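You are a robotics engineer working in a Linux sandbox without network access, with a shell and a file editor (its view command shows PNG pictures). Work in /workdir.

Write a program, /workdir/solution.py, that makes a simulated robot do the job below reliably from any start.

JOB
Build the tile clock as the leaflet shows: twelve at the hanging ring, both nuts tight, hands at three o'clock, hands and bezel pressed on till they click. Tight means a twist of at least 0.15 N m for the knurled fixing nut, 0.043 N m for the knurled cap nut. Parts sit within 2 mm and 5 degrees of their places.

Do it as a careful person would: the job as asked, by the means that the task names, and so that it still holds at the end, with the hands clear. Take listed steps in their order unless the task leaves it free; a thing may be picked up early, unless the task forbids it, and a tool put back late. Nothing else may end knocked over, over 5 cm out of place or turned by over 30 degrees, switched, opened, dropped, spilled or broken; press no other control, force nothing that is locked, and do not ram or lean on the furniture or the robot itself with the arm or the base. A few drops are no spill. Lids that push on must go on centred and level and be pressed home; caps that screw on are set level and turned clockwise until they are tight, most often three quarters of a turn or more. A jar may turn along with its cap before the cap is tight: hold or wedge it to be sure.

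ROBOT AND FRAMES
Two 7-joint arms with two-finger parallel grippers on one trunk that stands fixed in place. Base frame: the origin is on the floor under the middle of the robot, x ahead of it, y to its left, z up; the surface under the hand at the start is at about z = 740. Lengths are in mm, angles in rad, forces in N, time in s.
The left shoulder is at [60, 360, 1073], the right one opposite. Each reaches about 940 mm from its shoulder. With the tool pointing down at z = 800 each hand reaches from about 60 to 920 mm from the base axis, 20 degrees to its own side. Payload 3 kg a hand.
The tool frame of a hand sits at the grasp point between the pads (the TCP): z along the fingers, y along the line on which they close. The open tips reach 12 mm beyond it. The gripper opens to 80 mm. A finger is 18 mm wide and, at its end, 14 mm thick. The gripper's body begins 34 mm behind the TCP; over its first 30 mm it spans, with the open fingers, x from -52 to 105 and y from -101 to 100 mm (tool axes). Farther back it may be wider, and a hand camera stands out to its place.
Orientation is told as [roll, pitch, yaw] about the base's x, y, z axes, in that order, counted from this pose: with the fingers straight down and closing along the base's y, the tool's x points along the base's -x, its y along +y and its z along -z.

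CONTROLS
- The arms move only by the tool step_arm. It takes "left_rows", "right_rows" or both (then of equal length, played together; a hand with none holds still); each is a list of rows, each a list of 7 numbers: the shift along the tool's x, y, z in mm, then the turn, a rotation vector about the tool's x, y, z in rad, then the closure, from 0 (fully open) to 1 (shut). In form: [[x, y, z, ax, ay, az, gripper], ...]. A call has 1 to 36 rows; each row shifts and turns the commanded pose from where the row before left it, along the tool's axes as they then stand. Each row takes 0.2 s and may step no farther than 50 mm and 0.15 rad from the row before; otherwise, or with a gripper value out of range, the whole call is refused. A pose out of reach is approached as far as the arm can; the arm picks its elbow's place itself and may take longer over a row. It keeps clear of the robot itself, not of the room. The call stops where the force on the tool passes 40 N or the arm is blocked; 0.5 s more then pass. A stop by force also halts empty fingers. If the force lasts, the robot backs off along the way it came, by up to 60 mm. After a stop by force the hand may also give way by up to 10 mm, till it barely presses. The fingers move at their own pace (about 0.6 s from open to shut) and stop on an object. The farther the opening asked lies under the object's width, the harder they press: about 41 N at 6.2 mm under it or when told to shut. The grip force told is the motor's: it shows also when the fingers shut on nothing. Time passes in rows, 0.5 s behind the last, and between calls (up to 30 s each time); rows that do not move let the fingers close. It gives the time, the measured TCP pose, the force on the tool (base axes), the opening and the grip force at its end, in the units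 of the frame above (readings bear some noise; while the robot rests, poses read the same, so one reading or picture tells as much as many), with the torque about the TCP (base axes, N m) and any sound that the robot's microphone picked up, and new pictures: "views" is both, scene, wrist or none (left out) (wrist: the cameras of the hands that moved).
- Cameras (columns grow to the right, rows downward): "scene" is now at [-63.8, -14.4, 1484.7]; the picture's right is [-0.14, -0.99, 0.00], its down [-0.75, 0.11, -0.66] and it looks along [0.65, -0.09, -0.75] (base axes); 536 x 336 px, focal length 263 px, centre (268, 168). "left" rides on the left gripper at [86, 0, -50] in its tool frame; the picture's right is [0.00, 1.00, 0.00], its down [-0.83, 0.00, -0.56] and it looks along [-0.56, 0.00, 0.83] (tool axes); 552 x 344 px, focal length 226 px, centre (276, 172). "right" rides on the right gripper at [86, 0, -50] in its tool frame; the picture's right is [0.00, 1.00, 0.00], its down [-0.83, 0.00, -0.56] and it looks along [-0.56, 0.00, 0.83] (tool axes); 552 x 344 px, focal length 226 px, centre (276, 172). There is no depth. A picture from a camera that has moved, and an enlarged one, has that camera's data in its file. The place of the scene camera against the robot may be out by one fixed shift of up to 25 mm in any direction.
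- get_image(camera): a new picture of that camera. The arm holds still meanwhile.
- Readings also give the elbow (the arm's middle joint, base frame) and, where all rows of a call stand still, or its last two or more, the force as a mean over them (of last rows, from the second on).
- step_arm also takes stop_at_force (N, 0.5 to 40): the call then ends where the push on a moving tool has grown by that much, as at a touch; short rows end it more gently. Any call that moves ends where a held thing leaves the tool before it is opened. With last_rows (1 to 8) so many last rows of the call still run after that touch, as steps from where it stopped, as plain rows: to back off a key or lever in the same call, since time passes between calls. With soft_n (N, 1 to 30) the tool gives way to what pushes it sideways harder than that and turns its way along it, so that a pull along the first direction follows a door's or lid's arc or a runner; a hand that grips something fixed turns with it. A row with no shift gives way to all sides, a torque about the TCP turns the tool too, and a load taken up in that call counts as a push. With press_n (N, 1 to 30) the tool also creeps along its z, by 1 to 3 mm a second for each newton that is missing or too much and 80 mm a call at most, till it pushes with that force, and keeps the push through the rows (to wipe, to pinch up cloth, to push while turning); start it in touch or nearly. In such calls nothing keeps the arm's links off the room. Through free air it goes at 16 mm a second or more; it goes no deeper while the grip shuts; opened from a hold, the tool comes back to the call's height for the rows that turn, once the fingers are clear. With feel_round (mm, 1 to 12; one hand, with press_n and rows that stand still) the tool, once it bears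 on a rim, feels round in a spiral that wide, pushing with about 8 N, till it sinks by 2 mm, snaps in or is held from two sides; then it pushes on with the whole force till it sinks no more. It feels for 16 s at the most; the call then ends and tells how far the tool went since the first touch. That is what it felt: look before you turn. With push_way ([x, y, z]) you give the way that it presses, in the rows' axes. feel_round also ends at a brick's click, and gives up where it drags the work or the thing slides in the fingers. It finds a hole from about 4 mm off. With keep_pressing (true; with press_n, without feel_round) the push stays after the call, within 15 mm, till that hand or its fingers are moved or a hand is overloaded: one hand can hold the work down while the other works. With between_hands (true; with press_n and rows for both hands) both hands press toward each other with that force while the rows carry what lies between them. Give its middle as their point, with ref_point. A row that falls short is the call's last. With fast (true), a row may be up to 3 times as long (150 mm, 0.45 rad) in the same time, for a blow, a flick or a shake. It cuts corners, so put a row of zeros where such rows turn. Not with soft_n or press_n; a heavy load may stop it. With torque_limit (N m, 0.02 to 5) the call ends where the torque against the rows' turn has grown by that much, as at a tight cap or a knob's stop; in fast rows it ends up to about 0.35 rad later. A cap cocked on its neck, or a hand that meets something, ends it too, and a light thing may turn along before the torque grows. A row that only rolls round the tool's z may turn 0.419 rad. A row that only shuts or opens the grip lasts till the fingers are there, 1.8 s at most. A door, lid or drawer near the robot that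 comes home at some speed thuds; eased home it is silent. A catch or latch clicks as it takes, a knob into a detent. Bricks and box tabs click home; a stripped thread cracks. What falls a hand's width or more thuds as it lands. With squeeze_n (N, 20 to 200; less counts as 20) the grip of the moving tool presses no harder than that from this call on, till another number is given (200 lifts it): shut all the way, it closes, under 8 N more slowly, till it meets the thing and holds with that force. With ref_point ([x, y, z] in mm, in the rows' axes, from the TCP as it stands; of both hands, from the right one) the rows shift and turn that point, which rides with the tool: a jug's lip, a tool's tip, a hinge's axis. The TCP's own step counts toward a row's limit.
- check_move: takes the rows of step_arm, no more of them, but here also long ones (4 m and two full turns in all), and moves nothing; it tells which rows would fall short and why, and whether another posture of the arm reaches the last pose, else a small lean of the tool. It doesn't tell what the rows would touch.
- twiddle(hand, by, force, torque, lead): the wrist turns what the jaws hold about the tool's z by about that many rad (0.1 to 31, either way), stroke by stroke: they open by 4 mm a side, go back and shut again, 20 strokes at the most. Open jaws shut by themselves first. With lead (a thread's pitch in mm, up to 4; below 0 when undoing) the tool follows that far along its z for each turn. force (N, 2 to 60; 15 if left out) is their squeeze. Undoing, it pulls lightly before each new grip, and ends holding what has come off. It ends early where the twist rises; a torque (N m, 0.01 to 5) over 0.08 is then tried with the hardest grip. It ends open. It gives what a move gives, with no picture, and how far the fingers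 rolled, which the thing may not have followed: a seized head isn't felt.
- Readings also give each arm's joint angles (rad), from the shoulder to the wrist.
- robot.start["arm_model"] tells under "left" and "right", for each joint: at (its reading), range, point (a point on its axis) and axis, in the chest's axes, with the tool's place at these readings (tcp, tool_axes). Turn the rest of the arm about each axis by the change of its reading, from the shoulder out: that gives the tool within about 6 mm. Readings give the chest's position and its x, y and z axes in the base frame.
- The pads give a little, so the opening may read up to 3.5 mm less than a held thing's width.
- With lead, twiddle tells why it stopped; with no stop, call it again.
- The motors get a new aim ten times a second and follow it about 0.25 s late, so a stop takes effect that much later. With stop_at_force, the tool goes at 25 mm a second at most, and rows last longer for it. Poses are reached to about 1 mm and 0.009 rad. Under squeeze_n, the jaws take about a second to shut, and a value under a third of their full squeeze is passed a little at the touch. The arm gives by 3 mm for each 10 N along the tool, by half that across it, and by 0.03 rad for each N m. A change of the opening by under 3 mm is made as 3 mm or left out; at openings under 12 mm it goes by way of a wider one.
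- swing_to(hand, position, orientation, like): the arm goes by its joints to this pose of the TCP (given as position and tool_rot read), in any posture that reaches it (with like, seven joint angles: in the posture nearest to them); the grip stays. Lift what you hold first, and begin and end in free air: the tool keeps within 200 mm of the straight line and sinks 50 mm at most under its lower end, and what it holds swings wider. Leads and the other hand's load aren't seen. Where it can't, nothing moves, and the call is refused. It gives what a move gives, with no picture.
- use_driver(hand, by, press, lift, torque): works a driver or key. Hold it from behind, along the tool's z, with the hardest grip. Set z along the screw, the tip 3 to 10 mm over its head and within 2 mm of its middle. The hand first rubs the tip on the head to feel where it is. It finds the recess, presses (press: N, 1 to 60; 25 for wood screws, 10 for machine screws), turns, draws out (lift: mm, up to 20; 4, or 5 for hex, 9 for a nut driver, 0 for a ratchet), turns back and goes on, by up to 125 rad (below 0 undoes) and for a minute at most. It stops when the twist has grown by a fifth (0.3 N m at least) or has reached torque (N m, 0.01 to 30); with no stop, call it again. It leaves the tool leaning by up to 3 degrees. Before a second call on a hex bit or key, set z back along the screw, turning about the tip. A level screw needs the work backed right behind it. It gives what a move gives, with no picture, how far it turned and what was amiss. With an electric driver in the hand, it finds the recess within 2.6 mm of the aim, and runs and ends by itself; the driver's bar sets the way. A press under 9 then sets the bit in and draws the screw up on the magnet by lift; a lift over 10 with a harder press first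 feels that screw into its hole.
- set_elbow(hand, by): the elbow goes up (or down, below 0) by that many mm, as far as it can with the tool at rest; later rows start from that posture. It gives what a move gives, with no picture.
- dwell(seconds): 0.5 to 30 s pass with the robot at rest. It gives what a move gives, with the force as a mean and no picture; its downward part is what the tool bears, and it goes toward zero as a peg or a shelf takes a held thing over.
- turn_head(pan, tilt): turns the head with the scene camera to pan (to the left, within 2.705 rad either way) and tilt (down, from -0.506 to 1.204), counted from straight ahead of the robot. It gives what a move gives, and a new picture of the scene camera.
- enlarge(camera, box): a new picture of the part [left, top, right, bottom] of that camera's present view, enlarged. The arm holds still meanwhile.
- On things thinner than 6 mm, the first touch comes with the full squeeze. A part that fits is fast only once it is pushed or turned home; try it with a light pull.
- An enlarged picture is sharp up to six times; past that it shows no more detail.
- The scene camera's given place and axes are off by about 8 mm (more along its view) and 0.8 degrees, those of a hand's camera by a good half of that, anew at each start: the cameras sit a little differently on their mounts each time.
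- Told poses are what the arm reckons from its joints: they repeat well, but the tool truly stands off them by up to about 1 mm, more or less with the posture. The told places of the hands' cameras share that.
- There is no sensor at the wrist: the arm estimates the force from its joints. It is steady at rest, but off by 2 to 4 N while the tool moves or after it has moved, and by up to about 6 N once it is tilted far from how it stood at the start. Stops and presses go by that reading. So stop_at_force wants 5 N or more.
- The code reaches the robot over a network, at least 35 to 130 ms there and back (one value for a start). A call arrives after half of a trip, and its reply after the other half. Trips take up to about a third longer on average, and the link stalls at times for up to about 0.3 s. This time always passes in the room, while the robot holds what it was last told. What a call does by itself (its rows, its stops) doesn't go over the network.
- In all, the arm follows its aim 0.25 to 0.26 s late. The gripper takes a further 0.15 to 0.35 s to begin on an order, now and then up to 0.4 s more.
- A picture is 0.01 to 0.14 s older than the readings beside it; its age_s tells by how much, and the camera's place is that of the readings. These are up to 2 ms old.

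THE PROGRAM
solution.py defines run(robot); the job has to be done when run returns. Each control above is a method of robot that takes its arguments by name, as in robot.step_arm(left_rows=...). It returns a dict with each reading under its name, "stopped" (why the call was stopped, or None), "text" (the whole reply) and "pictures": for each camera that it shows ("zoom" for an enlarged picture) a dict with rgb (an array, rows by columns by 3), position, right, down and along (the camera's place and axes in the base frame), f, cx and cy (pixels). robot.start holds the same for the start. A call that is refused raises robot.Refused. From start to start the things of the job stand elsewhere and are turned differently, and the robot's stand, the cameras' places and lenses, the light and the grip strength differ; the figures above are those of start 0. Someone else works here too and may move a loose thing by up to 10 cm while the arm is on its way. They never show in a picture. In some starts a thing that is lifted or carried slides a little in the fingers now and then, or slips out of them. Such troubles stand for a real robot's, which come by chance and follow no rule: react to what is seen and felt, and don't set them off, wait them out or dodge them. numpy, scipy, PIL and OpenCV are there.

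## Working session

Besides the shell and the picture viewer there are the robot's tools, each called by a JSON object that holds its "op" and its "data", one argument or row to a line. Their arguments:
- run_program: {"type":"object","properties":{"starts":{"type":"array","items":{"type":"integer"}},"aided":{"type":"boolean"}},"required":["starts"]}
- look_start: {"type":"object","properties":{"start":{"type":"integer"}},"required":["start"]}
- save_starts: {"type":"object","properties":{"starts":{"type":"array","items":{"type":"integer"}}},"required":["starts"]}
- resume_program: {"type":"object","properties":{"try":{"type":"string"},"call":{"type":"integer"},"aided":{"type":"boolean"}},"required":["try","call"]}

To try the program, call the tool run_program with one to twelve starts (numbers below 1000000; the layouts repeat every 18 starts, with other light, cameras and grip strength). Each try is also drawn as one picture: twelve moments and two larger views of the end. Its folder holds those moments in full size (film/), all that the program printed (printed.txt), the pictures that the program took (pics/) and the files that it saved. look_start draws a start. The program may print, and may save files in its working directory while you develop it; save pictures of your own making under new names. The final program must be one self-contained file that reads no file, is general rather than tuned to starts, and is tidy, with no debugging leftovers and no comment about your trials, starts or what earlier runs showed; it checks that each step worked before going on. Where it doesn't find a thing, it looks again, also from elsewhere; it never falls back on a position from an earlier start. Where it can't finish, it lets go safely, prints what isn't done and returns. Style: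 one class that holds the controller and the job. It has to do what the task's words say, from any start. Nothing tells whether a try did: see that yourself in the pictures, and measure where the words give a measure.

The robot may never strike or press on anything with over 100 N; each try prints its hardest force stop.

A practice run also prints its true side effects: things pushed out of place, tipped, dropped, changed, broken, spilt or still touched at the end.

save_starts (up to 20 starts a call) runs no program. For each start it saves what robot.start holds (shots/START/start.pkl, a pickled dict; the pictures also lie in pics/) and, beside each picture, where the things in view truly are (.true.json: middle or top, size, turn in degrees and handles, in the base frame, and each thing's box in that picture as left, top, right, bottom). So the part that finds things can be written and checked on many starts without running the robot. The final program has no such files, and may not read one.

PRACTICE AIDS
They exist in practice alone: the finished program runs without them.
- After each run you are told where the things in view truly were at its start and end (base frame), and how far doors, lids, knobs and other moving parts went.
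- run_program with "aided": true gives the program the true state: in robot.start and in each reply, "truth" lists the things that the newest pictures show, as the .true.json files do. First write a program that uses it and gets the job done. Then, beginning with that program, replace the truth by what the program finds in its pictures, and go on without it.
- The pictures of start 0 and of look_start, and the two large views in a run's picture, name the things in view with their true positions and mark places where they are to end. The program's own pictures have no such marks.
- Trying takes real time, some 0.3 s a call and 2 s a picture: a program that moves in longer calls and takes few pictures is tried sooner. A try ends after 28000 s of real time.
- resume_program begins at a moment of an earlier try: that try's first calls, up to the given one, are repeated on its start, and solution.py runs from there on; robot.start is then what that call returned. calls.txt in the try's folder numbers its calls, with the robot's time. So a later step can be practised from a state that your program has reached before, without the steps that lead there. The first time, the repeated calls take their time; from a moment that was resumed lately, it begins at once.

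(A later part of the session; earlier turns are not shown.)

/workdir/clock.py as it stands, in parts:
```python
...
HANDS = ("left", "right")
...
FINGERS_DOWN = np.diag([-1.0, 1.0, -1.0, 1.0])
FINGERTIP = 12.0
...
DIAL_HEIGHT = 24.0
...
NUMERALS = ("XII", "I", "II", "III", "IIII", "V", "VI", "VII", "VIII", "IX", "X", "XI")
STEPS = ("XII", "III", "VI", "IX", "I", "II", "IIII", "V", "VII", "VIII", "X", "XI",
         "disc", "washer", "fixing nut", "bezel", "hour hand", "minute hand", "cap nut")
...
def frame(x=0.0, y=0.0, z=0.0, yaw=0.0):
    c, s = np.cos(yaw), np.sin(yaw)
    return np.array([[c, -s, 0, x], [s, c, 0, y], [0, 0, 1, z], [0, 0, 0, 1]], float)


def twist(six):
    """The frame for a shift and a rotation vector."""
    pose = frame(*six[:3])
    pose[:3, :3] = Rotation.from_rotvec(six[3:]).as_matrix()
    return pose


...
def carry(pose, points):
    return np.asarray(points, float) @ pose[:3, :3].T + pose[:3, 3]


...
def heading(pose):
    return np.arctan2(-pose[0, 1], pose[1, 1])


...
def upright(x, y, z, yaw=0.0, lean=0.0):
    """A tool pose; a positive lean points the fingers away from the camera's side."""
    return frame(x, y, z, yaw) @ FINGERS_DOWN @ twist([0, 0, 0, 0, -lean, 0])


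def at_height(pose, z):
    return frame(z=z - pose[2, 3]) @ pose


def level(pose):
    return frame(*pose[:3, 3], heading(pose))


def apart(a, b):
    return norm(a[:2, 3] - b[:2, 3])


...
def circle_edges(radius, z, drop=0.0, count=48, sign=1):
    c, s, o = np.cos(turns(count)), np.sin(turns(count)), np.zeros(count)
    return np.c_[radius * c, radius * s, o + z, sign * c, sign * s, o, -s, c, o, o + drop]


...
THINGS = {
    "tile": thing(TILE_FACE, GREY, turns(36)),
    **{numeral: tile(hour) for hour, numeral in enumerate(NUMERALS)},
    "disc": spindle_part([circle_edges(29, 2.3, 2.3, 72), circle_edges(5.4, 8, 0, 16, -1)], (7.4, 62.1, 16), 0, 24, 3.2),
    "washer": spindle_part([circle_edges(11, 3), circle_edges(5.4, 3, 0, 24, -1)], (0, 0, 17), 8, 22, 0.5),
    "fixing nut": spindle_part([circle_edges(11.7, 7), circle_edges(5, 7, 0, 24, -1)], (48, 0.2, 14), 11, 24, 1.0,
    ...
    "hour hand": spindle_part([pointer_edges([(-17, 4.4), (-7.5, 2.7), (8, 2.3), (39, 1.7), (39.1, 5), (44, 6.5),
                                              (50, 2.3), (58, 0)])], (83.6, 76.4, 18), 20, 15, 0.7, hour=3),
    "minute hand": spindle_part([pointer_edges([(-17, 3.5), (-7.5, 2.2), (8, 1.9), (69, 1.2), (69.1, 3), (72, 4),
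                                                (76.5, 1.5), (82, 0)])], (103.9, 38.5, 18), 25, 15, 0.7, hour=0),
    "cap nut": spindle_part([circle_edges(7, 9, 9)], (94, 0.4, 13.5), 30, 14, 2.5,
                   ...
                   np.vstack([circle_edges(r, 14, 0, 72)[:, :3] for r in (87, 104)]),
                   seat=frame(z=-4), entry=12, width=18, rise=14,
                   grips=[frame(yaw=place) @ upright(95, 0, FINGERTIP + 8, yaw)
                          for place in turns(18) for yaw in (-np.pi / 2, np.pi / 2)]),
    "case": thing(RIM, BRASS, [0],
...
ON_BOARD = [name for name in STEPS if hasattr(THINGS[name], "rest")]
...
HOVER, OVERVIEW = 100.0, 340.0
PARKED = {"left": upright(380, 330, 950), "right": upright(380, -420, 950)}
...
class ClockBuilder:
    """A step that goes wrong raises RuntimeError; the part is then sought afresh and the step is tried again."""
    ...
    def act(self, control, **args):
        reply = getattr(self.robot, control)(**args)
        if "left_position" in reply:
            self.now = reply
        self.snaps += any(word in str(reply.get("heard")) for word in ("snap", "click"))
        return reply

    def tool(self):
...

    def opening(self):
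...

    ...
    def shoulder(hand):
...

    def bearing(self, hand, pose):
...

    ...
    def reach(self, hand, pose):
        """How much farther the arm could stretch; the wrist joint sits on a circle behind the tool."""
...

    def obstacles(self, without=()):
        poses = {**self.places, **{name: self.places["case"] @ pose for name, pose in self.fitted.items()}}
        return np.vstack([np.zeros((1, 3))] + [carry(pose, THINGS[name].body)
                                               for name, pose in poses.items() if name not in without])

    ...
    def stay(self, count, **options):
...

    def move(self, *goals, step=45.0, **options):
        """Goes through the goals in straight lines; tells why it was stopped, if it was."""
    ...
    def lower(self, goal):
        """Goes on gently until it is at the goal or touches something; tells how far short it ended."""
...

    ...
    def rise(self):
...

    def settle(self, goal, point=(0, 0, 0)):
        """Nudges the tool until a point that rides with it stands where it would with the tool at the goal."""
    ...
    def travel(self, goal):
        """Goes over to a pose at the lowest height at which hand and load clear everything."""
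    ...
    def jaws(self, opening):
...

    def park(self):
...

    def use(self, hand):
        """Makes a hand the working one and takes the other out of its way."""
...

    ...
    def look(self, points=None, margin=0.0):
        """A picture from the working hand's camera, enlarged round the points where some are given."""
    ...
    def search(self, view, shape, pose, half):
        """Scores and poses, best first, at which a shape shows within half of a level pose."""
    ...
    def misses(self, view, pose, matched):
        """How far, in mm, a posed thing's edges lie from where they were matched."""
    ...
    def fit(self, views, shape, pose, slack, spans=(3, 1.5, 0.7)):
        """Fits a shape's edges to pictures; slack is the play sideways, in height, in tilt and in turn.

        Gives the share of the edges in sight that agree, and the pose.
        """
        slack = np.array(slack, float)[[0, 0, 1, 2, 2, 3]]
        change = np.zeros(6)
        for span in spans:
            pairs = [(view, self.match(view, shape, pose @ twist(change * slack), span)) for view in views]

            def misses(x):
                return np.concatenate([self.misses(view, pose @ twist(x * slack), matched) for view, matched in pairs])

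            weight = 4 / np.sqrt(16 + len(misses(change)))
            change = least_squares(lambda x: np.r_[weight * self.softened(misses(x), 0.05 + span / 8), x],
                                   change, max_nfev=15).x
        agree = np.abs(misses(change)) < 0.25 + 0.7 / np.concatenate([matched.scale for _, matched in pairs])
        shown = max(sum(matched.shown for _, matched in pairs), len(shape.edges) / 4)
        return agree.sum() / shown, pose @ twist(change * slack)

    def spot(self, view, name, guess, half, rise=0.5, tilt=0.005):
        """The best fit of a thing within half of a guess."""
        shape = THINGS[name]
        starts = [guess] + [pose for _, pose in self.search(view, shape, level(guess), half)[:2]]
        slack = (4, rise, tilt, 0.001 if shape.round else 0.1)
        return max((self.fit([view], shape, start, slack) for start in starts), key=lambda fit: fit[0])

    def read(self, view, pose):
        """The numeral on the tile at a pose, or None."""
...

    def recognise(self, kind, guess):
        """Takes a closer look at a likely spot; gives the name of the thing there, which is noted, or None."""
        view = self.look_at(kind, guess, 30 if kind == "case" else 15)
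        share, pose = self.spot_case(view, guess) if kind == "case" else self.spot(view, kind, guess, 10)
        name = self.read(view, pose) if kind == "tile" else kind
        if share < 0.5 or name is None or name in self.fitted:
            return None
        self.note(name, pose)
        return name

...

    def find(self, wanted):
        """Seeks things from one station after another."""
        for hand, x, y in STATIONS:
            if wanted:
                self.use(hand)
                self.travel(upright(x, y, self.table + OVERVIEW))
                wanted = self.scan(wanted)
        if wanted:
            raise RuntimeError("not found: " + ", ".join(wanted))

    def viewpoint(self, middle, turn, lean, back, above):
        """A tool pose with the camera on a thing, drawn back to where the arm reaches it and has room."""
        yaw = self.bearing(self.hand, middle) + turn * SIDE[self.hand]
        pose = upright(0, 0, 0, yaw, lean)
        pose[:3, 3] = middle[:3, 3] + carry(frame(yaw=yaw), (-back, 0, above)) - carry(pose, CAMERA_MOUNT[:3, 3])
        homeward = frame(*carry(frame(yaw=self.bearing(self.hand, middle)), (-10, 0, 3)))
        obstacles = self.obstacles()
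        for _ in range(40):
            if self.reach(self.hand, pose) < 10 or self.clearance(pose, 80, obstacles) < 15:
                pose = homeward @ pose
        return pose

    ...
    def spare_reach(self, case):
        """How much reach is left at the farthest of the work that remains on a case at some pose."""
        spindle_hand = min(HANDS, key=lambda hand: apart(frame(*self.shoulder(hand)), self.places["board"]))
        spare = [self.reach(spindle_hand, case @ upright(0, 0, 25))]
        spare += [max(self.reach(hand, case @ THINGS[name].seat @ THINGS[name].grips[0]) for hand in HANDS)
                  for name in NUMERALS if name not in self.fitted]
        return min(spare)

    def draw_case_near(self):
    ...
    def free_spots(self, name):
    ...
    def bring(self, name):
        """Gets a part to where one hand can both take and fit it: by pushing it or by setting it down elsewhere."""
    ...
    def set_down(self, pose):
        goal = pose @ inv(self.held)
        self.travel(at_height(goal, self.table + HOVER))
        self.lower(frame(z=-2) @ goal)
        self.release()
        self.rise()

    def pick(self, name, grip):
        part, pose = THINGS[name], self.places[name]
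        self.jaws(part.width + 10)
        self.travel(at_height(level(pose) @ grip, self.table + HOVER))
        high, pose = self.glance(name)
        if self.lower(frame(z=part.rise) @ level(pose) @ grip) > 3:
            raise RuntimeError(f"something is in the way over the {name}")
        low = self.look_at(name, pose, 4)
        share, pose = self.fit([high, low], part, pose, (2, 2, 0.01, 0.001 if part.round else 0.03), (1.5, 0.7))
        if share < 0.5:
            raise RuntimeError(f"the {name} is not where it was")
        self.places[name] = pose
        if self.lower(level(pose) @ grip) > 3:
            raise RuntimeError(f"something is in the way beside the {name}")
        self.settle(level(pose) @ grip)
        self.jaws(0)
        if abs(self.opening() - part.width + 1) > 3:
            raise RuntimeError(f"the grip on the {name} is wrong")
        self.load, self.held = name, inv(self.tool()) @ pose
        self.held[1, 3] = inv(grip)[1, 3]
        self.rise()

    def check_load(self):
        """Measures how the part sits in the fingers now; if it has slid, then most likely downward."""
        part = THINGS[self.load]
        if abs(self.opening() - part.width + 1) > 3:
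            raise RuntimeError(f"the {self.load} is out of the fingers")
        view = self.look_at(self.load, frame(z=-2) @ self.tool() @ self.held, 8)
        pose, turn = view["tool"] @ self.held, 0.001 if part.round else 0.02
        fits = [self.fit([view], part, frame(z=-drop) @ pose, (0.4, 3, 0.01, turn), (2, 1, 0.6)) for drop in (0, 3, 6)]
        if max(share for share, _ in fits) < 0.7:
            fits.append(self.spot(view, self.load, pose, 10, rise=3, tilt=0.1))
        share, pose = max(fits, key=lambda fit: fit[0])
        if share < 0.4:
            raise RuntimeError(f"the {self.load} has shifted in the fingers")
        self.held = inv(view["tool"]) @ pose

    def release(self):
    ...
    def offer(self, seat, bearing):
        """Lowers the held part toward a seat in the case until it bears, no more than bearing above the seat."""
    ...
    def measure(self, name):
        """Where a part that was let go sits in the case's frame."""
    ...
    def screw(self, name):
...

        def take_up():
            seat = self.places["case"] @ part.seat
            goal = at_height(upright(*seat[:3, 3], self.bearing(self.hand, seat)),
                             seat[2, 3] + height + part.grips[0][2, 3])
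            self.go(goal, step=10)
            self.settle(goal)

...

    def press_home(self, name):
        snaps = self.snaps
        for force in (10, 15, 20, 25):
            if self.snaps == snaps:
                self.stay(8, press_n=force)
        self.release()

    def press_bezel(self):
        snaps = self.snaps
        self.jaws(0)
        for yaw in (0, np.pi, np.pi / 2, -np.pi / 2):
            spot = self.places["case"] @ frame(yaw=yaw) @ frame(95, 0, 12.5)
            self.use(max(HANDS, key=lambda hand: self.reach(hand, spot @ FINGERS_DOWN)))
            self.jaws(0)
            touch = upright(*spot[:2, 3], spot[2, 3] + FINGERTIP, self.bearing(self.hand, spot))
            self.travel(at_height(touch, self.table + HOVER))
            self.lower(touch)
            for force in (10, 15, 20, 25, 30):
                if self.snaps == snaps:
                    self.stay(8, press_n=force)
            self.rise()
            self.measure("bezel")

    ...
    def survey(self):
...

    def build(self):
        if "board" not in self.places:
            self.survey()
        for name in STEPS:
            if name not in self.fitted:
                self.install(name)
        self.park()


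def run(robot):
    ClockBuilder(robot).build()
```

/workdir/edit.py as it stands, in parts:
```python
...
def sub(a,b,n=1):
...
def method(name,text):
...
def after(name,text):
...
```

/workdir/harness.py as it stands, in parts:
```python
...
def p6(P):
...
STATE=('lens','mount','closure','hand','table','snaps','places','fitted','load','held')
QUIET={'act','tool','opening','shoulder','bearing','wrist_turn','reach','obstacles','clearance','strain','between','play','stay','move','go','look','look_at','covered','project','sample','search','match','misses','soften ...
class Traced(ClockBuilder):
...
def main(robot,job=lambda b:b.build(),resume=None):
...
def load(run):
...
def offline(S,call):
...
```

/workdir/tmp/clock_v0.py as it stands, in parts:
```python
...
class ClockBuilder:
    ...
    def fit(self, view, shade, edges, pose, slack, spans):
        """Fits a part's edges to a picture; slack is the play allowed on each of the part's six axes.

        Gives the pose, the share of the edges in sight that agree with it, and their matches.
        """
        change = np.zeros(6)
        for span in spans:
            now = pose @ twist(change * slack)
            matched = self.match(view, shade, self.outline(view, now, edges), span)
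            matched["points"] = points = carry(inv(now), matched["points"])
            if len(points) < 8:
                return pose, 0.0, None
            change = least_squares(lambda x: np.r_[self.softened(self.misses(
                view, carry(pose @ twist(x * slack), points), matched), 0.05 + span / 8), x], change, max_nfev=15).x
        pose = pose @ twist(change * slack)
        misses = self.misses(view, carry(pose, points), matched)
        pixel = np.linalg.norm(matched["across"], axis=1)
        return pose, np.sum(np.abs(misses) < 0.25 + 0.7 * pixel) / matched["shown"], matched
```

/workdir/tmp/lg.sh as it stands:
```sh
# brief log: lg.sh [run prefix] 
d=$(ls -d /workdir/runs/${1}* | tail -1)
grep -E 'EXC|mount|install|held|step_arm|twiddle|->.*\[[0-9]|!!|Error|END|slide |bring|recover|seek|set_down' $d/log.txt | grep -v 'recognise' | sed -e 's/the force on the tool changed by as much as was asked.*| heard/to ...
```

View /workdir/tmp/a.png

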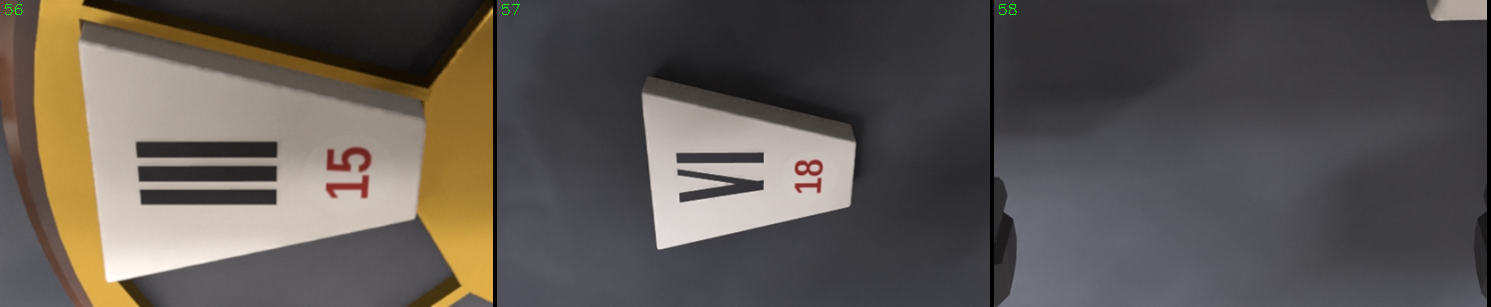

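```bash
cd /workdir && cp clock.py tmp/clock_v1.py && cat > tmp/e.py <<'EOF'
import sys; sys.path.insert(0,'/workdir')
from edit import *
sub('''def apart(a, b):''','''def tilt(pose):
    return np.arccos(min(abs(pose[2, 2]), 1))


def resting(pose):
    """A measured pose, made level unless the thing clearly lies aslant."""
    return level(pose) if tilt(pose) < 0.05 else pose


def apart(a, b):''')
method('obstacles','''
    def everything(self):
        return {**self.places, **{name: self.places["case"] @ pose for name, pose in self.fitted.items()}}

    def obstacles(self, without=()):
        return np.vstack([np.zeros((1, 3))] + [carry(pose, THINGS[name].body)
                                               for name, pose in self.everything().items() if name not in without])
''')
after('use','''
    def nearer_hand(self, pose):
        return min(HANDS, key=lambda hand: apart(frame(*self.shoulder(hand)), pose))

    def unwind(self):
        """Brings the arm back to its plain posture, high over its own side of the table."""
        home = at_height(PARKED[self.hand] @ frame(-70), self.table + 260)
        self.move(at_height(self.tool(), home[2, 3]), home)
        self.act("swing_to", hand=self.hand, position=home[:3, 3].tolist(), orientation=[0, 0, 0],
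                 like=[0, -0.4, 0, 2.7, 0, 0.9, 0])
''')
sub('''    def spot(self, view, name, guess, half, rise=0.5, tilt=0.005):
        """The best fit of a thing within half of a guess."""''','''    def spot(self, view, name, guess, half, astray=False):
        """The best fit of a thing within half of a guess; one that has gone astray may lie higher, lower or aslant."""''')
sub('''        slack = (4, rise, tilt, 0.001 if shape.round else 0.1)
''','''        slack = (*((10, 10, 0.1) if astray else (4, 0.5, 0.005)), 0.001 if shape.round else 0.1)
''')
sub('''self.spot(view, self.load, pose, 10, rise=3, tilt=0.1)''','''self.spot(view, self.load, pose, 10, astray=True)''')
sub('''def recognise(self, kind, guess):''','''def recognise(self, kind, guess, astray):''')
sub('''self.spot(view, kind, guess, 10)
        name =''','''self.spot(view, kind, guess, 10, astray)
        name =''')
method('scan','''
    def scan(self, wanted, astray=False):
        """Seeks things in one wide picture; gives those that are still wanted."""
        view, wanted = self.look(), list(wanted)
        kinds = {name: "tile" if name in NUMERALS else name for name in wanted}
        for kind in dict.fromkeys(kinds.values()):
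            shape = THINGS[kind]
            if hasattr(shape, "zone"):
                middle, half = shape.zone
                for score, pose in self.search(view, shape, at_height(middle, self.table), half)[:1]:
                    if score > 0.75:
                        self.places[kind] = pose
                        wanted.remove(kind)
                continue
            x, y, z = view["tool"][:3, 3]
            floors = [DIAL_HEIGHT] if kind == "case" else [0, 15, 30] if astray else [0]
            guesses = [found for floor in floors
                       for found in self.search(view, shape, frame(x, y, self.table + floor), 1.25 * (z - self.table))]
            known = [pose[:3, 3] for name, pose in self.everything().items()
                     if name not in wanted and name not in ("board", "case", "bezel")]
            chances = 4 if astray else 2
            for _, guess in sorted(guesses, key=lambda found: -found[0]):
                if not chances or kind not in [kinds[name] for name in wanted]:
                    break
                if all(self.off_sight(view, guess[:3, 3], point) > 8 for point in known):
                    name = self.recognise(kind, guess, astray)
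                    known.append(guess[:3, 3])
                    chances -= name is None
                    wanted = [other for other in wanted if other != name]
        return wanted

    @staticmethod
    def off_sight(view, target, point):
        """How far a point lies from the line of sight to a target."""
        sight = target - view["eye"][:3, 3]
        return norm(np.cross(point - target, sight)) / norm(sight)
''')
sub('''    def find(self, wanted):''','''    def find(self, wanted, astray=False):''')
sub('''                wanted = self.scan(wanted)
''','''                wanted = self.scan(wanted, astray)
''')
after('viewpoint','''
    def seek(self, name):
        """Finds a thing again: from several sides round where it was last seen, then from all stations."""
        last = at_height(self.places[name], self.table)
        self.use(self.nearer_hand(last))
        self.jaws(80)
        for turn, above in ((0, 260), (-1.5, 220), (1.2, 220)):
            self.travel(self.viewpoint(last, turn, 0, 0.5 * above, above))
            if not self.scan([name], name in STEPS):
                return
        self.find([name], name in STEPS)
''')
sub('''        spindle_hand = min(HANDS, key=lambda hand: apart(frame(*self.shoulder(hand)), self.places["board"]))
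        spare = [self.reach(spindle_hand, case @ upright(0, 0, 25))]''','''        spare = [self.reach(self.nearer_hand(self.places["board"]), case @ upright(0, 0, 25))]''')
sub('''        share, pose = self.fit([high, low], part, pose, (2, 2, 0.01, 0.001 if part.round else 0.03), (1.5, 0.7))
        if share < 0.5:''','''        share, pose = self.fit([high, low], part, pose, (2, 2, 0.01, 0.001 if part.round else 0.03), (1.5, 0.7))
        if share < 0.5:''')
sub('''        agree = np.abs(misses(change)) < 0.25 + 0.7 / np.concatenate([matched.scale for _, matched in pairs])
        shown = max(sum(matched.shown for _, matched in pairs), len(shape.edges) / 4)
        return agree.sum() / shown, pose @ twist(change * slack)''','''        pose = pose @ twist(change * slack)
        return min(np.sum(np.abs(self.misses(view, pose, matched)) < 0.25 + 0.7 / matched.scale)
                   / max(matched.shown, len(shape.edges) / 4) for view, matched in pairs), pose''')
sub("Gives the share of the edges in sight that agree, and the pose.","Gives the share of the edges in sight that agree, in the worst of the pictures, and the pose.")
s=open(P).read()
a=s.index('    def pick(self'); b=s.index('    def check_load')
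s=s[:a]+s[a:b].replace('level(pose)','resting(pose)')+s[b:]
open(P,'w').write(s)
method('press_home','''
    def press(self, name):
        """Pushes a part home with the fingertips: a clock hand on both sides of the spindle, the bezel along its rim."""
        part, snaps = THINGS[name], self.snaps
        for point in part.push.points:
            spot = self.seat(name) @ frame(*point)
            hand = self.hand if self.reach(self.hand, spot @ FINGERS_DOWN) > 10 else self.nearer_hand(spot)
            touch = upright(*spot[:2, 3], spot[2, 3] + FINGERTIP, self.bearing(hand, spot))
            self.rise()
            self.use(hand)
            self.jaws(part.push.opening)
            self.travel(at_height(touch, self.table + HOVER))
            self.lower(frame(z=part.entry + 2) @ touch)
            self.settle(frame(z=part.entry + 2) @ touch)
            self.lower(touch)
            for force in (12, 18, 24, 30):
                self.stay(6, press_n=force)
                if self.snaps > snaps:
                    return
''')
method('press_bezel','')
sub('''(83.6, 76.4, 18), 20, 15, 0.7, hour=3),''','''(83.6, 76.4, 18), 20, 15, 0.7, hour=3, push=HUB),''')
sub('''(103.9, 38.5, 18), 25, 15, 0.7, hour=0),''','''(103.9, 38.5, 18), 25, 15, 0.7, hour=0, push=HUB),''')
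sub('''SLOPE = ''','''HUB = SimpleNamespace(points=[(0, 0, 5)], opening=8.5)
SLOPE = ''')
sub('''                   seat=frame(z=-4), entry=12, width=18, rise=14,
''','''                   seat=frame(z=-4), entry=12, width=18, rise=14,
                   push=SimpleNamespace(points=circle_edges(95, 16.5, 0, 4)[[0, 2, 1, 3], :3], opening=0),
''')
method('install','''
    def fetch(self, name):
        """Takes a part to its seat and lets it go there."""
        part = THINGS[name]
        self.draw_case_near()
        for _ in range(3):
            plan = self.plan(name, self.places[name], self.seat(name))
            if plan.strain < np.inf:
                break
            self.bring(name)
        else:
            raise RuntimeError(f"no hand can both take and fit the {name}")
        seat = inv(self.places["case"]) @ plan.end
        self.use(plan.hand)
        self.pick(name, plan.grip)
        self.offer(seat, part.thread.length + 1.5 if hasattr(part, "thread") else 6 if name == "bezel" else 2.5 if hasattr(part, "push") else 1.5)
        self.release()

    def install(self, name):
        part = THINGS[name]
        self.fetch(name)
        if hasattr(part, "thread"):
            self.screw(name)
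        elif hasattr(part, "push"):
            self.measure(name)
            self.press(name)
        share, pose = self.measure(name)
        self.fitted[name] = pose
        del self.places[name]

    def recover(self, name):
        """After a mishap: frees the hand, then finds the case and the part afresh."""
        if self.load and self.opening() > 3:
            self.rise()
            spot = min(self.free_spots(self.load), key=lambda spot: apart(spot, self.tool()))
            self.set_down(frame(*spot[:3, 3], heading(self.tool() @ self.held)))
        elif self.load:
            self.release()
        self.jaws(min(self.opening() + 7, 80))
        self.rise()
        for lost in ["case"] + ["board"] * (name in ON_BOARD) + [name]:
            self.seek(lost)
''')
sub('''        self.release()

        def take_up():''','''
        def take_up():''')
method('build','''
    def build(self):
        if "board" not in self.places:
            self.survey()
        for name in STEPS:
            for attempt in range(5):
                if name in self.fitted:
                    break
                try:
                    if attempt:
                        self.recover(name)
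                    self.install(name)
                except RuntimeError as trouble:
                    print(f"{name}: {trouble}")
            else:
                return
        self.park()
''')
EOF
python3 tmp/e.py && sed -i "s/'draw_case_near'}/'draw_case_near','everything','nearer_hand'}/" harness.py && python3 -c "import harness" && cat > solution.py <<'EOF'
import sys; sys.path.insert(0,'/workdir')
from harness import *
def run(robot): main(robot,resume=('026',115))
EOF
```

```text
(no output)
```

{"op": "resume_program", "data": {
  "try": "026_start0",
  "call": 115
}}

```text
start 0: the program ran to its end; ended at 620 s after 332 calls; force stops 0; side effects: pressed on wallx+ with the arm or base; picture: runs/027_start0/film.png
truly, at the start (base frame, mm): round walnut clock case middle [574.0, -77.0, 770.0], turned -97.0 degrees; hour one tile middle [549.0, -252.0, 745.0], turned -66.0 degrees; hour two tile middle [512.0, -338.0, 745.0], turned -39.0 degrees; hour three tile middle [767.0, -30.0, 745.0], turned -116.0 degrees; hour four tile middle [649.0, -255.0, 745.0], turned -110.0 degrees; hour five tile middle [716.0, -389.0, 745.0], turned -154.0 degrees; hour six tile middle [682.0, 110.0, 745.0], turned 139.0 degrees; hour seven tile middle [775.0, -158.0, 745.0], turned -83.0 degrees; hour eight tile middle [815.0, 240.0, 745.0], turned -103.0 degrees; hour nine tile middle [611.0, -352.0, 745.0], turned -71.0 degrees; hour ten tile middle [567.0, 131.0, 745.0], turned -56.0 degrees; hour eleven tile middle [456.0, 100.0, 745.0], turned 19.0 degrees; hour twelve tile middle [645.0, 237.0, 745.0], turned 84.0 degrees; blue centre disc middle [522.0, 375.0, 760.0], turned -86.0 degrees; thick steel washer middle [519.0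, 313.0, 758.0], turned -86.0 degrees; knurled fixing nut middle [567.0, 316.0, 757.0], turned -86.0 degrees
truly, at the end (base frame, mm): round walnut clock case middle [575.0, -77.0, 770.0], turned -97.0 degrees; hour one tile middle [611.0, -114.0, 765.0], turned -127.0 degrees; hour two tile middle [585.0, -135.0, 765.0], turned -157.0 degrees; hour three tile middle [551.0, -139.0, 765.0], turned 174.0 degrees; hour four tile middle [520.0, -127.0, 765.0], turned 143.0 degrees; hour five tile middle [500.0, -100.0, 765.0], turned 113.0 degrees; hour six tile middle [495.0, -67.0, 765.0], turned 83.0 degrees; hour seven tile middle [507.0, -36.0, 765.0], turned 53.0 degrees; hour eight tile middle [533.0, -16.0, 765.0], turned 23.0 degrees; hour nine tile middle [566.0, -11.0, 765.0], turned -6.0 degrees; hour ten tile middle [569.0, 131.0, 745.0], turned -55.0 degrees; hour eleven tile middle [456.0, 100.0, 745.0], turned 19.0 degrees; hour twelve tile middle [623.0, -82.0, 765.0], turned -97.0 degrees; blue centre disc middle [522.0, 375.0, 760.0], turned -86.0 degrees; long spade hand middle [652.0, 361.0, 760.0], turned -86.0 degrees; gilt bezel ring middle [538.0, -524.0, 748.0], turned 4.0 degrees
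fitted 10 calls 447 real 354
```

```bash
cd /workdir && bash tmp/lg.sh | grep -v 'touch | heard\|stop (' | cut -c1-170
```

```text
 #115 t147 r0 R install VI
    !! pick the VI is not where it was (681.1 110.8 767.1|-41.6|0.0 0.2) [-0.009, 0.876, 0.435, 1.667, -0.517, 0.717, -0.042]
 #121 t157 r6 L recover VI
  #123 t160 r7 L seek case
  #128 t167 r12 R seek VI
 #133 t174 r16 L install VI
    held (0.2 0.0 -16.7|-90.1|-0.4 0.2) w 48.70 41.60
     held (0.5 0.0 -16.9|-90.1|-0.6 0.1) w 48.70 41.00
   -> [0.98 (-64.8 -0.1 -4.0|-179.9|0.2 0.0)]
 #153 t199 r35 L install IX
    held (0.0 0.0 -16.6|-90.1|0.3 -0.1) w 48.70 41.30
     held (0.1 -0.2 -16.2|-90.0|0.2 -0.3) w 48.70 41.40
   -> [0.81 (0.1 64.7 -3.1|90.3|0.2 -0.1)]
 #172 t228 r56 R install I
    held (-0.7 0.0 -16.7|-89.6|-0.1 0.2) w 48.70 41.20
     #183 step_arm {} (593.6 -150.8 839.5|70.2|-0.1 0.1) F [-0.6, 0.9, 1.1] w 37.20 | the held thing left the tool; the commanded pose is now the meas
     !! travel stopped in the held thing left the tool; the commanded pose is now the measured one (593.6 -150.8 839.5|70.2|-0.1 0.1) [0.641, 0.45, -0
I: stopped in the held thing left the tool; the commanded pose is now the measured one
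 #183 t245 r71 R recover I
  #183 t245 r71 R set_down (460.0 -240.0 739.1|-19.5|0.0 0.0)
  #188 t255 r77 R seek case
  #192 t259 r81 R seek I
 #196 t263 r84 R install I
    held (0.4 0.0 -17.0|-90.2|0.6 -0.1) w 48.80 41.10
     held (0.3 -0.1 -17.3|-90.2|0.7 -0.1) w 48.80 40.90
     held (2.3 -0.4 -18.0|-89.2|3.3 0.0) w 48.80 41.00
     held (2.5 -0.6 -18.7|-89.6|2.3 0.5) w 48.80 41.50
   -> [0.96 (56.0 -32.6 -3.5|-30.5|0.4 -0.1)]
 #225 t296 r110 R install II
    held (0.3 0.0 -17.4|-90.1|0.7 -0.1) w 48.80 41.00
     held (0.4 -0.2 -17.4|-90.4|0.6 -0.2) w 48.80 40.90
     held (-1.9 -0.6 -15.8|-93.2|0.6 -2.6) w 48.70 41.00
     held (-1.9 -0.6 -15.7|-93.6|0.5 -2.4) w 48.70 41.30
     held (1.5 -0.7 -18.1|-91.9|2.5 -2.4) w 48.70 41.20
     held (1.5 -0.6 -18.0|-93.1|1.9 -2.0) w 48.70 40.60
     held (-3.1 -0.4 -15.0|-93.7|-0.2 -2.9) w 48.70 41.20
    #261 step_arm {'press_n': 8, 'feel_round': 3} (583.5 -134.7 778.5|23.7|-0.1 0.2) F [1.0, 1.8, 1.4] w 48.70 | it sank and bears again, or is held f
     held (-3.2 -0.2 -14.9|-93.8|-0.2 -2.8) w 48.70 40.80
     held (0.5 -0.4 -17.4|-90.8|0.9 -0.8) w 48.70 40.90
    !! offer the II does not go in (587.4 -132.6 838.1|27.0|3.1 -0.3) [0.761, 0.473, -0.354, 2.117, 0.377, 0.607, -0.342]
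 #268 t354 r161 R recover II
  #268 t354 r161 R set_down (460.0 -240.0 739.1|-63.9|0.0 0.0)
  #273 t365 r167 R seek case
  #277 t368 r170 R seek II
 #281 t372 r173 R install II
    held (-0.1 0.0 -16.8|90.1|0.3 -0.1) w 48.70 41.30
     held (-0.0 0.0 -16.8|90.2|0.4 -0.3) w 48.70 41.10
   -> [0.81 (32.8 -56.3 -3.5|-60.2|-0.2 -0.0)]
 #303 t404 r201 L install IIII
    held (-0.2 0.0 -17.2|-90.0|0.7 -0.1) w 48.70 40.80
     held (-0.3 -0.2 -17.2|-90.0|0.5 -0.0) w 48.70 40.90
   -> [0.93 (-33.1 -56.3 -3.5|-120.0|0.3 -0.1)]
 #326 t438 r236 R install V
    held (-0.2 0.0 -17.1|-90.1|0.3 0.3) w 48.70 40.80
     held (-0.1 -0.2 -17.4|-89.9|0.1 0.1) w 48.70 41.10
   -> [0.97 (-56.0 -32.7 -4.2|-150.3|0.4 0.1)]
 #345 t463 r263 R install VII
   #345 t463 r263 R bring VII
    #345 t463 r263 R slide_goal VII <function ClockBuilder.bring.<locals>.<lambda> at 0x7fcc3b743ce0> 160
    #345 t463 r264 R slide VII (736.5 -172.1 739.4|7.1|-0.4 -0.1)
    held (-0.4 0.0 -16.5|90.1|-0.2 0.0) w 48.70 41.30
     held (-0.3 -0.2 -16.8|90.1|0.0 0.0) w 48.70 40.80
   -> [0.85 (-56.5 32.6 -3.5|149.7|-0.2 0.0)]
 #377 t510 r292 R install VIII
     #380 step_arm {} (620.2 280.0 890.4|42.1|0.2 0.3) F [-0.8, 0.5, -2.4] w 59.70 | the arm was blocked; the commanded pose is now the measured one 
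     !! travel stopped in the arm was blocked; the commanded pose is now the measured one (620.2 280.0 890.4|42.1|0.2 0.3) [-0.682, 0.468, 0.834, 2.13
 #380 t517 r295 L recover VIII
  #381 t518 r296 L seek case
  #386 t525 r301 R seek VIII
    #389 step_arm {} (647.5 274.7 950.9|-6.3|0.2 0.4) F [-0.8, -0.7, -1.7] w 79.70 | the arm was blocked; the commanded pose is now the measured one 
    !! travel stopped in the arm was blocked; the commanded pose is now the measured one (647.5 274.7 950.9|-6.3|0.2 0.4) [-0.738, 0.457, 0.948, 2.005
 #389 t532 r304 L recover VIII
  #390 t533 r304 L seek case
  #395 t539 r308 R seek VIII
 #400 t547 r312 L install VIII
    held (0.6 0.0 -16.5|-90.1|0.1 1.2) w 48.70 41.30
     held (0.6 0.1 -16.5|-89.8|-0.1 0.5) w 48.70 40.80
   -> [0.89 (-32.4 56.1 -3.4|119.8|0.1 -0.1)]
 #424 t581 r336 L install X
    #435 step_arm {} (566.8 131.6 838.5|-56.0|-0.2 0.2) F [0.4, 0.7, -0.6] w 38.70 | the held thing left the tool; the commanded pose is now the measu
    !! pick stopped in the held thing left the tool; the commanded pose is now the measured one (566.8 131.6 838.5|-56.0|-0.2 0.2) [-0.55, 0.703, 0.97
X: stopped in the held thing left the tool; the commanded pose is now the measured one
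 #435 t597 r345 L recover X
  #435 t597 r345 L set_down (580.0 120.0 739.1|34.2|0.0 0.0)
  #440 t607 r349 L seek case
    #441 step_arm {} (463.6 240.0 901.4|-23.8|0.3 0.2) F [1.1, 0.2, -1.3] w 63.70 | the arm was blocked (forearm on something outside); the commanded 
    !! travel stopped in the arm was blocked (forearm on something outside); the commanded pose is now the measured one (463.6 240.0 901.4|-23.8|0.3 0
 #441 t610 r350 L recover X
  #442 t611 r351 L seek case
    #443 step_arm {} (454.2 246.4 904.7|-22.4|1.0 0.4) F [1.4, -0.3, -0.7] w 70.70 | the arm was blocked (forearm on something outside); the commanded
    !! travel stopped in the arm was blocked (forearm on something outside); the commanded pose is now the measured one (454.2 246.4 904.7|-22.4|1.0 0
 #443 t613 r351 L recover X
  #444 t614 r352 L seek case
    #445 step_arm {} (447.2 251.0 907.1|-21.2|1.6 0.5) F [2.1, -0.2, -1.5] w 77.70 | the arm was blocked (forearm on something outside); the commanded
    !! travel stopped in the arm was blocked (forearm on something outside); the commanded pose is now the measured one (447.2 251.0 907.1|-21.2|1.6 0
 #445 t616 r352 L recover X
  #446 t617 r353 L seek case
    #447 step_arm {} (435.1 259.8 907.7|-19.9|2.4 1.6) F [1.1, 0.9, -2.3] w 77.70 | the arm was blocked (forearm on something outside); the commanded 
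    !! travel stopped in the arm was blocked (forearm on something outside); the commanded pose is now the measured one (435.1 259.8 907.7|-19.9|2.4 1
END calls 447 views 91 real 354 fitted 10
```

```bash
cd /workdir && ls runs/027_start0/film; grep -n 'blocked' -B3 runs/027_start0/log.txt | cut -c1-260 | head -30; tail -5 runs/027_start0/printed.txt
```

```text
00_0s.png
01_27s.png
02_52s.png
03_88s.png
04_116s.png
05_147s.png
06_186s.png
07_233s.png
08_292s.png
09_409s.png
10_510s.png
11_620s.png
478-  #377 t510 r292 R fetch VIII
479-   travel (379.9 -419.5 948.7|-0.1|0.2 -0.1) err [-0.1  0.5 -1.3] q [ 0.47 -0.63 -0.76  2.89 -0.58  0.83  0.23]
480-   #378 t513 r294 L pick VIII (0.0 0.0 17.0|90.0|0.0 0.0)
481:     #380 step_arm {} (620.2 280.0 890.4|42.1|0.2 0.3) F [-0.8, 0.5, -2.4] w 59.70 | row 9 (left hand): the arm was blocked; the commanded pose is now the measured one | heard None 
482:     !! travel stopped in row 9 (left hand): the arm was blocked; the commanded pose is now the measured one (620.2 280.0 890.4|42.1|0.2 0.3) [-0.682, 0.468, 0.834, 2.135, -0.506, 0.752, 1.218]
483:VIII: stopped in row 9 (left hand): the arm was blocked; the commanded pose is now the measured one
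--
496-    -> []
497-  #386 t525 r301 R seek VIII
498-   travel (380.0 -420.9 950.9|0.1|-0.1 -0.2) err [ 0.  -0.9  0.9] q [ 0.48 -0.65 -0.77  2.88 -0.6   0.84  0.24]
499:    #389 step_arm {} (647.5 274.7 950.9|-6.3|0.2 0.4) F [-0.8, -0.7, -1.7] w 79.70 | row 9 (left hand): the arm was blocked; the commanded pose is now the measured one | heard None 
500:    !! travel stopped in row 9 (left hand): the arm was blocked; the commanded pose is now the measured one (647.5 274.7 950.9|-6.3|0.2 0.4) [-0.738, 0.457, 0.948, 2.005, -0.473, 0.922, 0.351]
501:VIII: stopped in row 9 (left hand): the arm was blocked; the commanded pose is now the measured one
--
579-   lower (580.1 119.9 753.6|-56.0|-0.1 0.2) -> 8.39
580-   #437 t603 r347 L release
581-  #440 t607 r349 L seek case
582:    #441 step_arm {} (463.6 240.0 901.4|-23.8|0.3 0.2) F [1.1, 0.2, -1.3] w 63.70 | row 7 (left hand): the arm was blocked (forearm on something outside); the commanded pose is now th | heard None 
583:    !! travel stopped in row 7 (left hand): the arm was blocked (forearm on something outside); the commanded pose is now the measured one (463.6 240.0 901.4|-23.8|0.3 0.2) [-1.522, 0.265, 1.749, 2.634, -0.476, 0.614, 0.218]
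584:X: stopped in row 7 (left hand): the arm was blocked (forearm on something outside); the commanded pose is now the measured one
585- #441 t610 r350 L recover X
586-  #442 t611 r351 L seek case
587:    #443 step_arm {} (454.2 246.4 904.7|-22.4|1.0 0.4) F [1.4, -0.3, -0.7] w 70.70 | row 3 (left hand): the arm was blocked (forearm on something outside); the commanded pose is now th | heard None 
588:    !! travel stopped in row 3 (left hand): the arm was blocked (forearm on something outside); the commanded pose is now the measured one (454.2 246.4 904.7|-22.4|1.0 0.4) [-1.669, 0.269, 1.888, 2.665, -0.482, 0.621, 0.243]
589:X: stopped in row 3 (left hand): the arm was blocked (forearm on something outside); the commanded pose is now the measured one
590- #443 t613 r351 L recover X
591-  #444 t614 r352 L seek case
592:    #445 step_arm {} (447.2 251.0 907.1|-21.2|1.6 0.5) F [2.1, -0.2, -1.5] w 77.70 | row 3 (left hand): the arm was blocked (forearm on something outside); the commanded pose is now th | heard None 
593:    !! travel stopped in row 3 (left hand): the arm was blocked (forearm on something outside); the commanded pose is now the measured one (447.2 251.0 907.1|-21.2|1.6 0.5) [-1.778, 0.272, 1.995, 2.688, -0.482, 0.628, 0.262]
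594:X: stopped in row 3 (left hand): the arm was blocked (forearm on something outside); the commanded pose is now the measured one
fitted 10 calls 447 real 354
```

View /workdir/runs/027_start0/film.png

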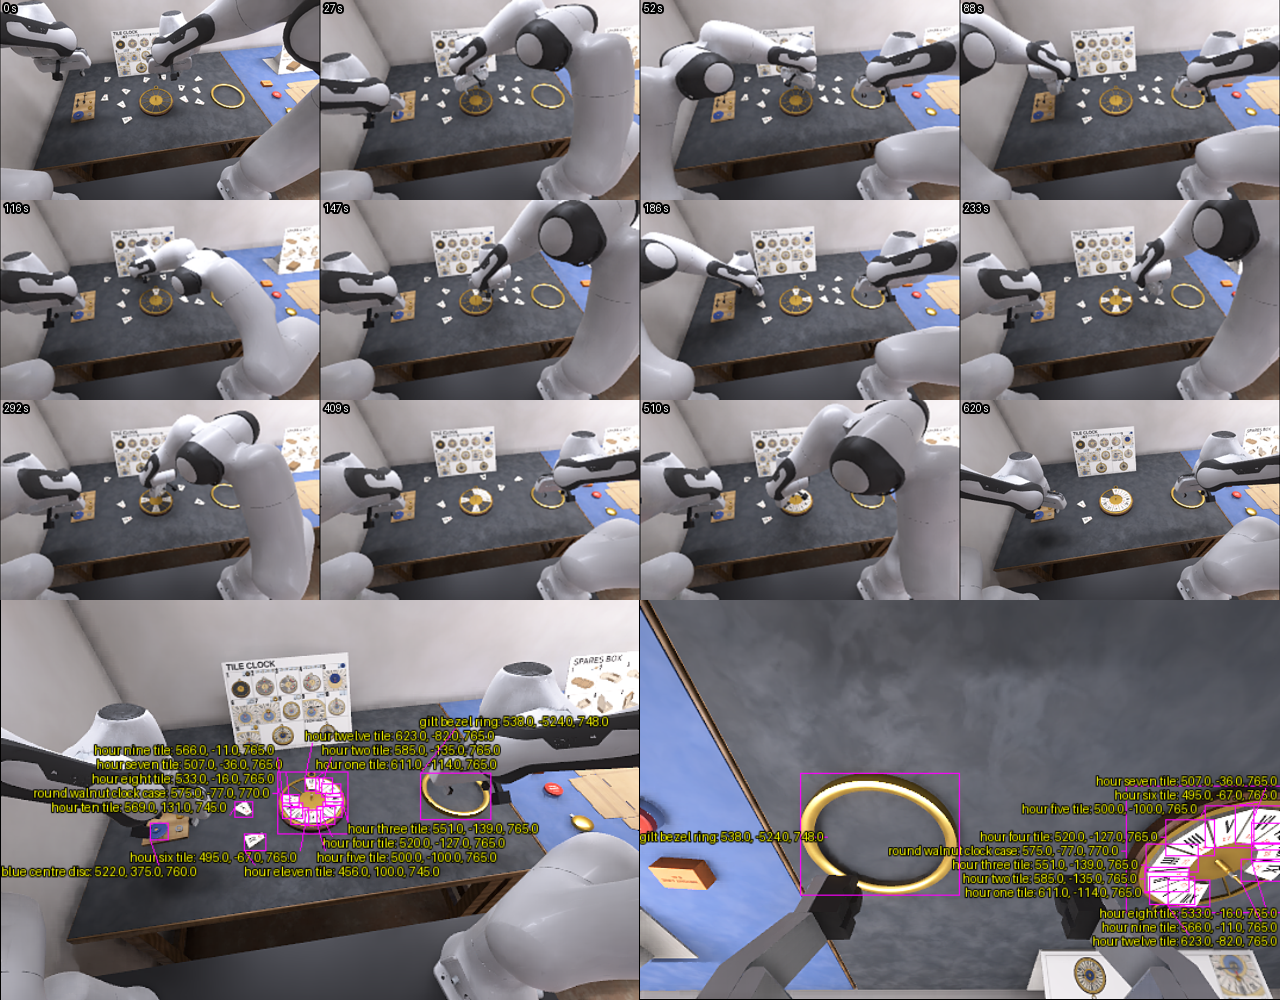

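```bash
cd /workdir && cat > tmp/fk.py <<'EOF'
import sys; sys.path.insert(0,'/workdir')
from harness import *
st=pickle.load(open('/workdir/shots/0/start.pkl','rb'))
def fk(hand,q):
    m=st['arm_model'][hand]; T=np.eye(4); pts=[]
    for a,p,ax,x in zip(m['at'],m['point'],m['axis'],q):
        pts.append(carry(T,p)); T=T@frame(*p)@twist(np.r_[0,0,0,np.array(ax)*(x-a)])@inv(frame(*p))
    return np.array(pts+[carry(T,m['tcp'])])+st['chest position']
if __name__=='__main__':
    print(st['arm_model']['left'])
    for q in ([-0.682, 0.468, 0.834, 2.135, -0.506, 0.752, 1.218],[-0.738, 0.457, 0.948, 2.005, -0.473, 0.922, 0.351],[-1.522, 0.265, 1.749, 2.634, -0.476, 0.614, 0.218]):
        print(fk('left',q).round().tolist())
    V,S=load('027'); b=offline(S,380); print(p6(b.places['wall']),p6(b.places['leaflet']))
EOF
python3 tmp/fk.py; grep -n 'travel' runs/027_start0/log.txt | grep -v '!!' | awk -F'q ' '{print $1, $2}' | sed -n '55,75p' | cut -c1-150
```

```text
{'at': [0.04835, -0.17052, 0.07802, 2.35934, 0.01623, 0.95295, 0.11624], 'range': [[-2.86234, 2.86234], [-1.72788, 1.72788], [-2.86234, 2.86234], [0.10472, 3.03687], [-2.86234, 2.86234], [-0.57596, 3.12414], [-3.64774, 2.07694]], 'point': [[60.0, 360.0, 0.0], [60.0, 360.0, 0.0], [6.4, 362.6, 311.4], [87.1, 352.3, 325.4], [445.2, 309.2, 169.9], [445.2, 309.2, 169.9], [532.6, 299.1, 62.9]], 'axis': [[0.0, 0.0, -1.0], [0.0484, 0.9988, 0.0], [0.1695, -0.0082, -0.9855], [0.1249, 0.9921, 0.0132], [-0.8093, 0.0942, 0.5798], [0.1156, 0.9933, 0.0], [0.0006, -0.0001, 1.0]], 'slides': [False, False, False, False, False, False, False], 'tcp': [532.5, 299.1, -37.1], 'tool_axes': [[-1.0, -0.0004, 0.0006], [-0.0004, 1.0, 0.0001], [-0.0006, 0.0001, -1.0]]}
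[[60.0, 360.0, 1073.0], [60.0, 360.0, 1073.0], [171.0, 450.0, 1355.0], [248.0, 434.0, 1330.0], [544.0, 322.0, 1097.0], [544.0, 322.0, 1097.0], [621.0, 281.0, 990.0], [621.0, 281.0, 890.0]]
[[60.0, 360.0, 1073.0], [60.0, 360.0, 1073.0], [163.0, 454.0, 1356.0], [240.0, 433.0, 1335.0], [570.0, 312.0, 1159.0], [570.0, 312.0, 1159.0], [648.0, 274.0, 1051.0], [647.0, 274.0, 951.0]]
[[60.0, 360.0, 1073.0], [60.0, 360.0, 1073.0], [64.0, 443.0, 1378.0], [145.0, 425.0, 1382.0], [393.0, 291.0, 1108.0], [393.0, 291.0, 1108.0], [464.0, 239.0, 1001.0], [463.0, 240.0, 901.0]]
(600.0 554.0 739.1|90.0|0.0 0.0) (838.0 -59.0 739.1|-0.0|0.0 0.0)
```

```bash
cd /workdir && cat > tmp/w.py <<'EOF'
import sys; sys.path.insert(0,'/workdir')
from harness import *
import glob
b=ClockBuilder.__new__(ClockBuilder)
for s in range(18):
    st=pickle.load(open(f'shots/{s}/start.pkl','rb'))
    out=[]
    for cam in('left','scene'):
        p=st['pictures'][cam]; eye=np.eye(4); eye[:3,:3]=np.array([p['right'],p['down'],p['along']]).T; eye[:3,3]=p['position']
        v={**p,'eye':eye,'pixels':gaussian_filter(p['rgb'].astype(float),(.9,.9,0))}
        r=b.search(v,THINGS['wall'],frame(550,560,740,np.pi/2),(170,0))[:1]
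        out+=['%s %.2f y%.0f %.1f'%(cam,a,q[1,3],np.degrees(heading(q))-90) for a,q in r]
    t=json.load(open(glob.glob(f'shots/{s}/pics/*scene.true.json')[0]))['things']
    w=[x for x in t if 'washer' in x['name']]
    hh=''
    if w:
        B=frame(*w[0]['centre'][:2],740,np.radians(w[0]['yaw']+90)); hh=[(B@THINGS[n].rest)[:2,3].round().tolist() for n in('disc','hour hand')]
    print(s,*out,'elbow',st['left_elbow'],st['left_joint angles'][:3],hh)
EOF
python3 tmp/w.py
```

```text
0 left 0.75 y548 0.0 scene 0.93 y530 0.0 elbow [87.1, 352.0, 1398.0] [0.049, -0.171, 0.079] [[522.0, 375.0], [597.0, 395.0]]
1 left 0.70 y548 0.0 scene 0.94 y518 0.0 elbow [113.8, 348.1, 1395.0] [0.12, -0.084, 0.068] [[512.0, 377.0], [584.0, 406.0]]
2 left 0.83 y608 0.0 scene 0.90 y596 0.0 elbow [43.9, 362.1, 1399.0] [0.01, -0.304, -0.019] [[738.0, 445.0], [814.0, 431.0]]
3 left 0.66 y554 0.0 scene 0.91 y524 0.0 elbow [123.1, 358.0, 1393.1] [0.005, -0.061, 0.024] [[519.0, 385.0], [594.0, 404.0]]
4 left 0.88 y548 0.0 scene 0.94 y548 0.0 elbow [46.0, 351.2, 1399.0] [0.157, -0.29, 0.14] [[595.0, 330.0], [671.0, 341.0]]
5 left 0.77 y554 0.0 scene 0.93 y542 0.0 elbow [89.1, 349.1, 1398.2] [0.141, -0.161, 0.087] [[682.0, 354.0], [756.0, 376.0]]
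6 left 0.84 y560 0.0 scene 0.91 y500 0.0 elbow [49.1, 350.9, 1399.1] [0.105, -0.284, 0.126] [[557.0, 372.0], [631.0, 395.0]]
7 left 0.71 y554 0.0 scene 0.93 y536 0.0 elbow [93.8, 347.0, 1398.1] [0.106, -0.147, 0.108] [[488.0, 383.0], [565.0, 391.0]]
8 left 0.66 y554 2.3 scene 0.93 y554 0.0 elbow [112.9, 354.0, 1395.0] [0.075, -0.091, 0.026] [[602.0, 328.0], [671.0, 362.0]]
9 left 0.79 y554 0.0 scene 0.92 y548 0.0 elbow [57.9, 353.9, 1400.0] [-0.005, -0.262, 0.077] [[757.0, 355.0], [827.0, 388.0]]
10 left 0.70 y560 0.0 scene 0.92 y524 0.0 elbow [112.9, 353.0, 1395.2] [0.038, -0.091, 0.056] [[621.0, 387.0], [699.0, 388.0]]
11 left 0.82 y548 2.3 scene 0.90 y542 0.0 elbow [60.9, 349.0, 1399.1] [0.185, -0.243, 0.126] [[583.0, 330.0], [656.0, 354.0]]
12 left 0.76 y590 0.0 scene 0.92 y584 0.0 elbow [88.0, 361.2, 1398.0] [-0.119, -0.171, 0.028] [[696.0, 441.0], [773.0, 445.0]]
13 left 0.69 y554 0.0 scene 0.94 y512 0.0 elbow [129.0, 346.0, 1391.9] [0.065, -0.037, 0.112] [[624.0, 394.0], [701.0, 398.0]]
14 left 0.92 y548 0.0 scene 0.89 y530 2.3 elbow [31.1, 355.0, 1398.0] [0.096, -0.34, 0.089] [[635.0, 369.0], [713.0, 366.0]]
15 left 0.67 y554 0.0 scene 0.91 y530 0.0 elbow [132.9, 361.9, 1391.1] [-0.017, -0.03, -0.005] [[494.0, 366.0], [565.0, 397.0]]
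16 left 0.61 y554 0.0 scene 0.92 y494 -2.3 elbow [136.0, 351.0, 1390.0] [0.075, -0.019, 0.044] [[502.0, 365.0], [569.0, 403.0]]
17 left 0.61 y548 0.0 scene 0.95 y530 0.0 elbow [150.8, 340.1, 1386.0] [0.145, 0.037, 0.084] [[713.0, 363.0], [788.0, 383.0]]
```

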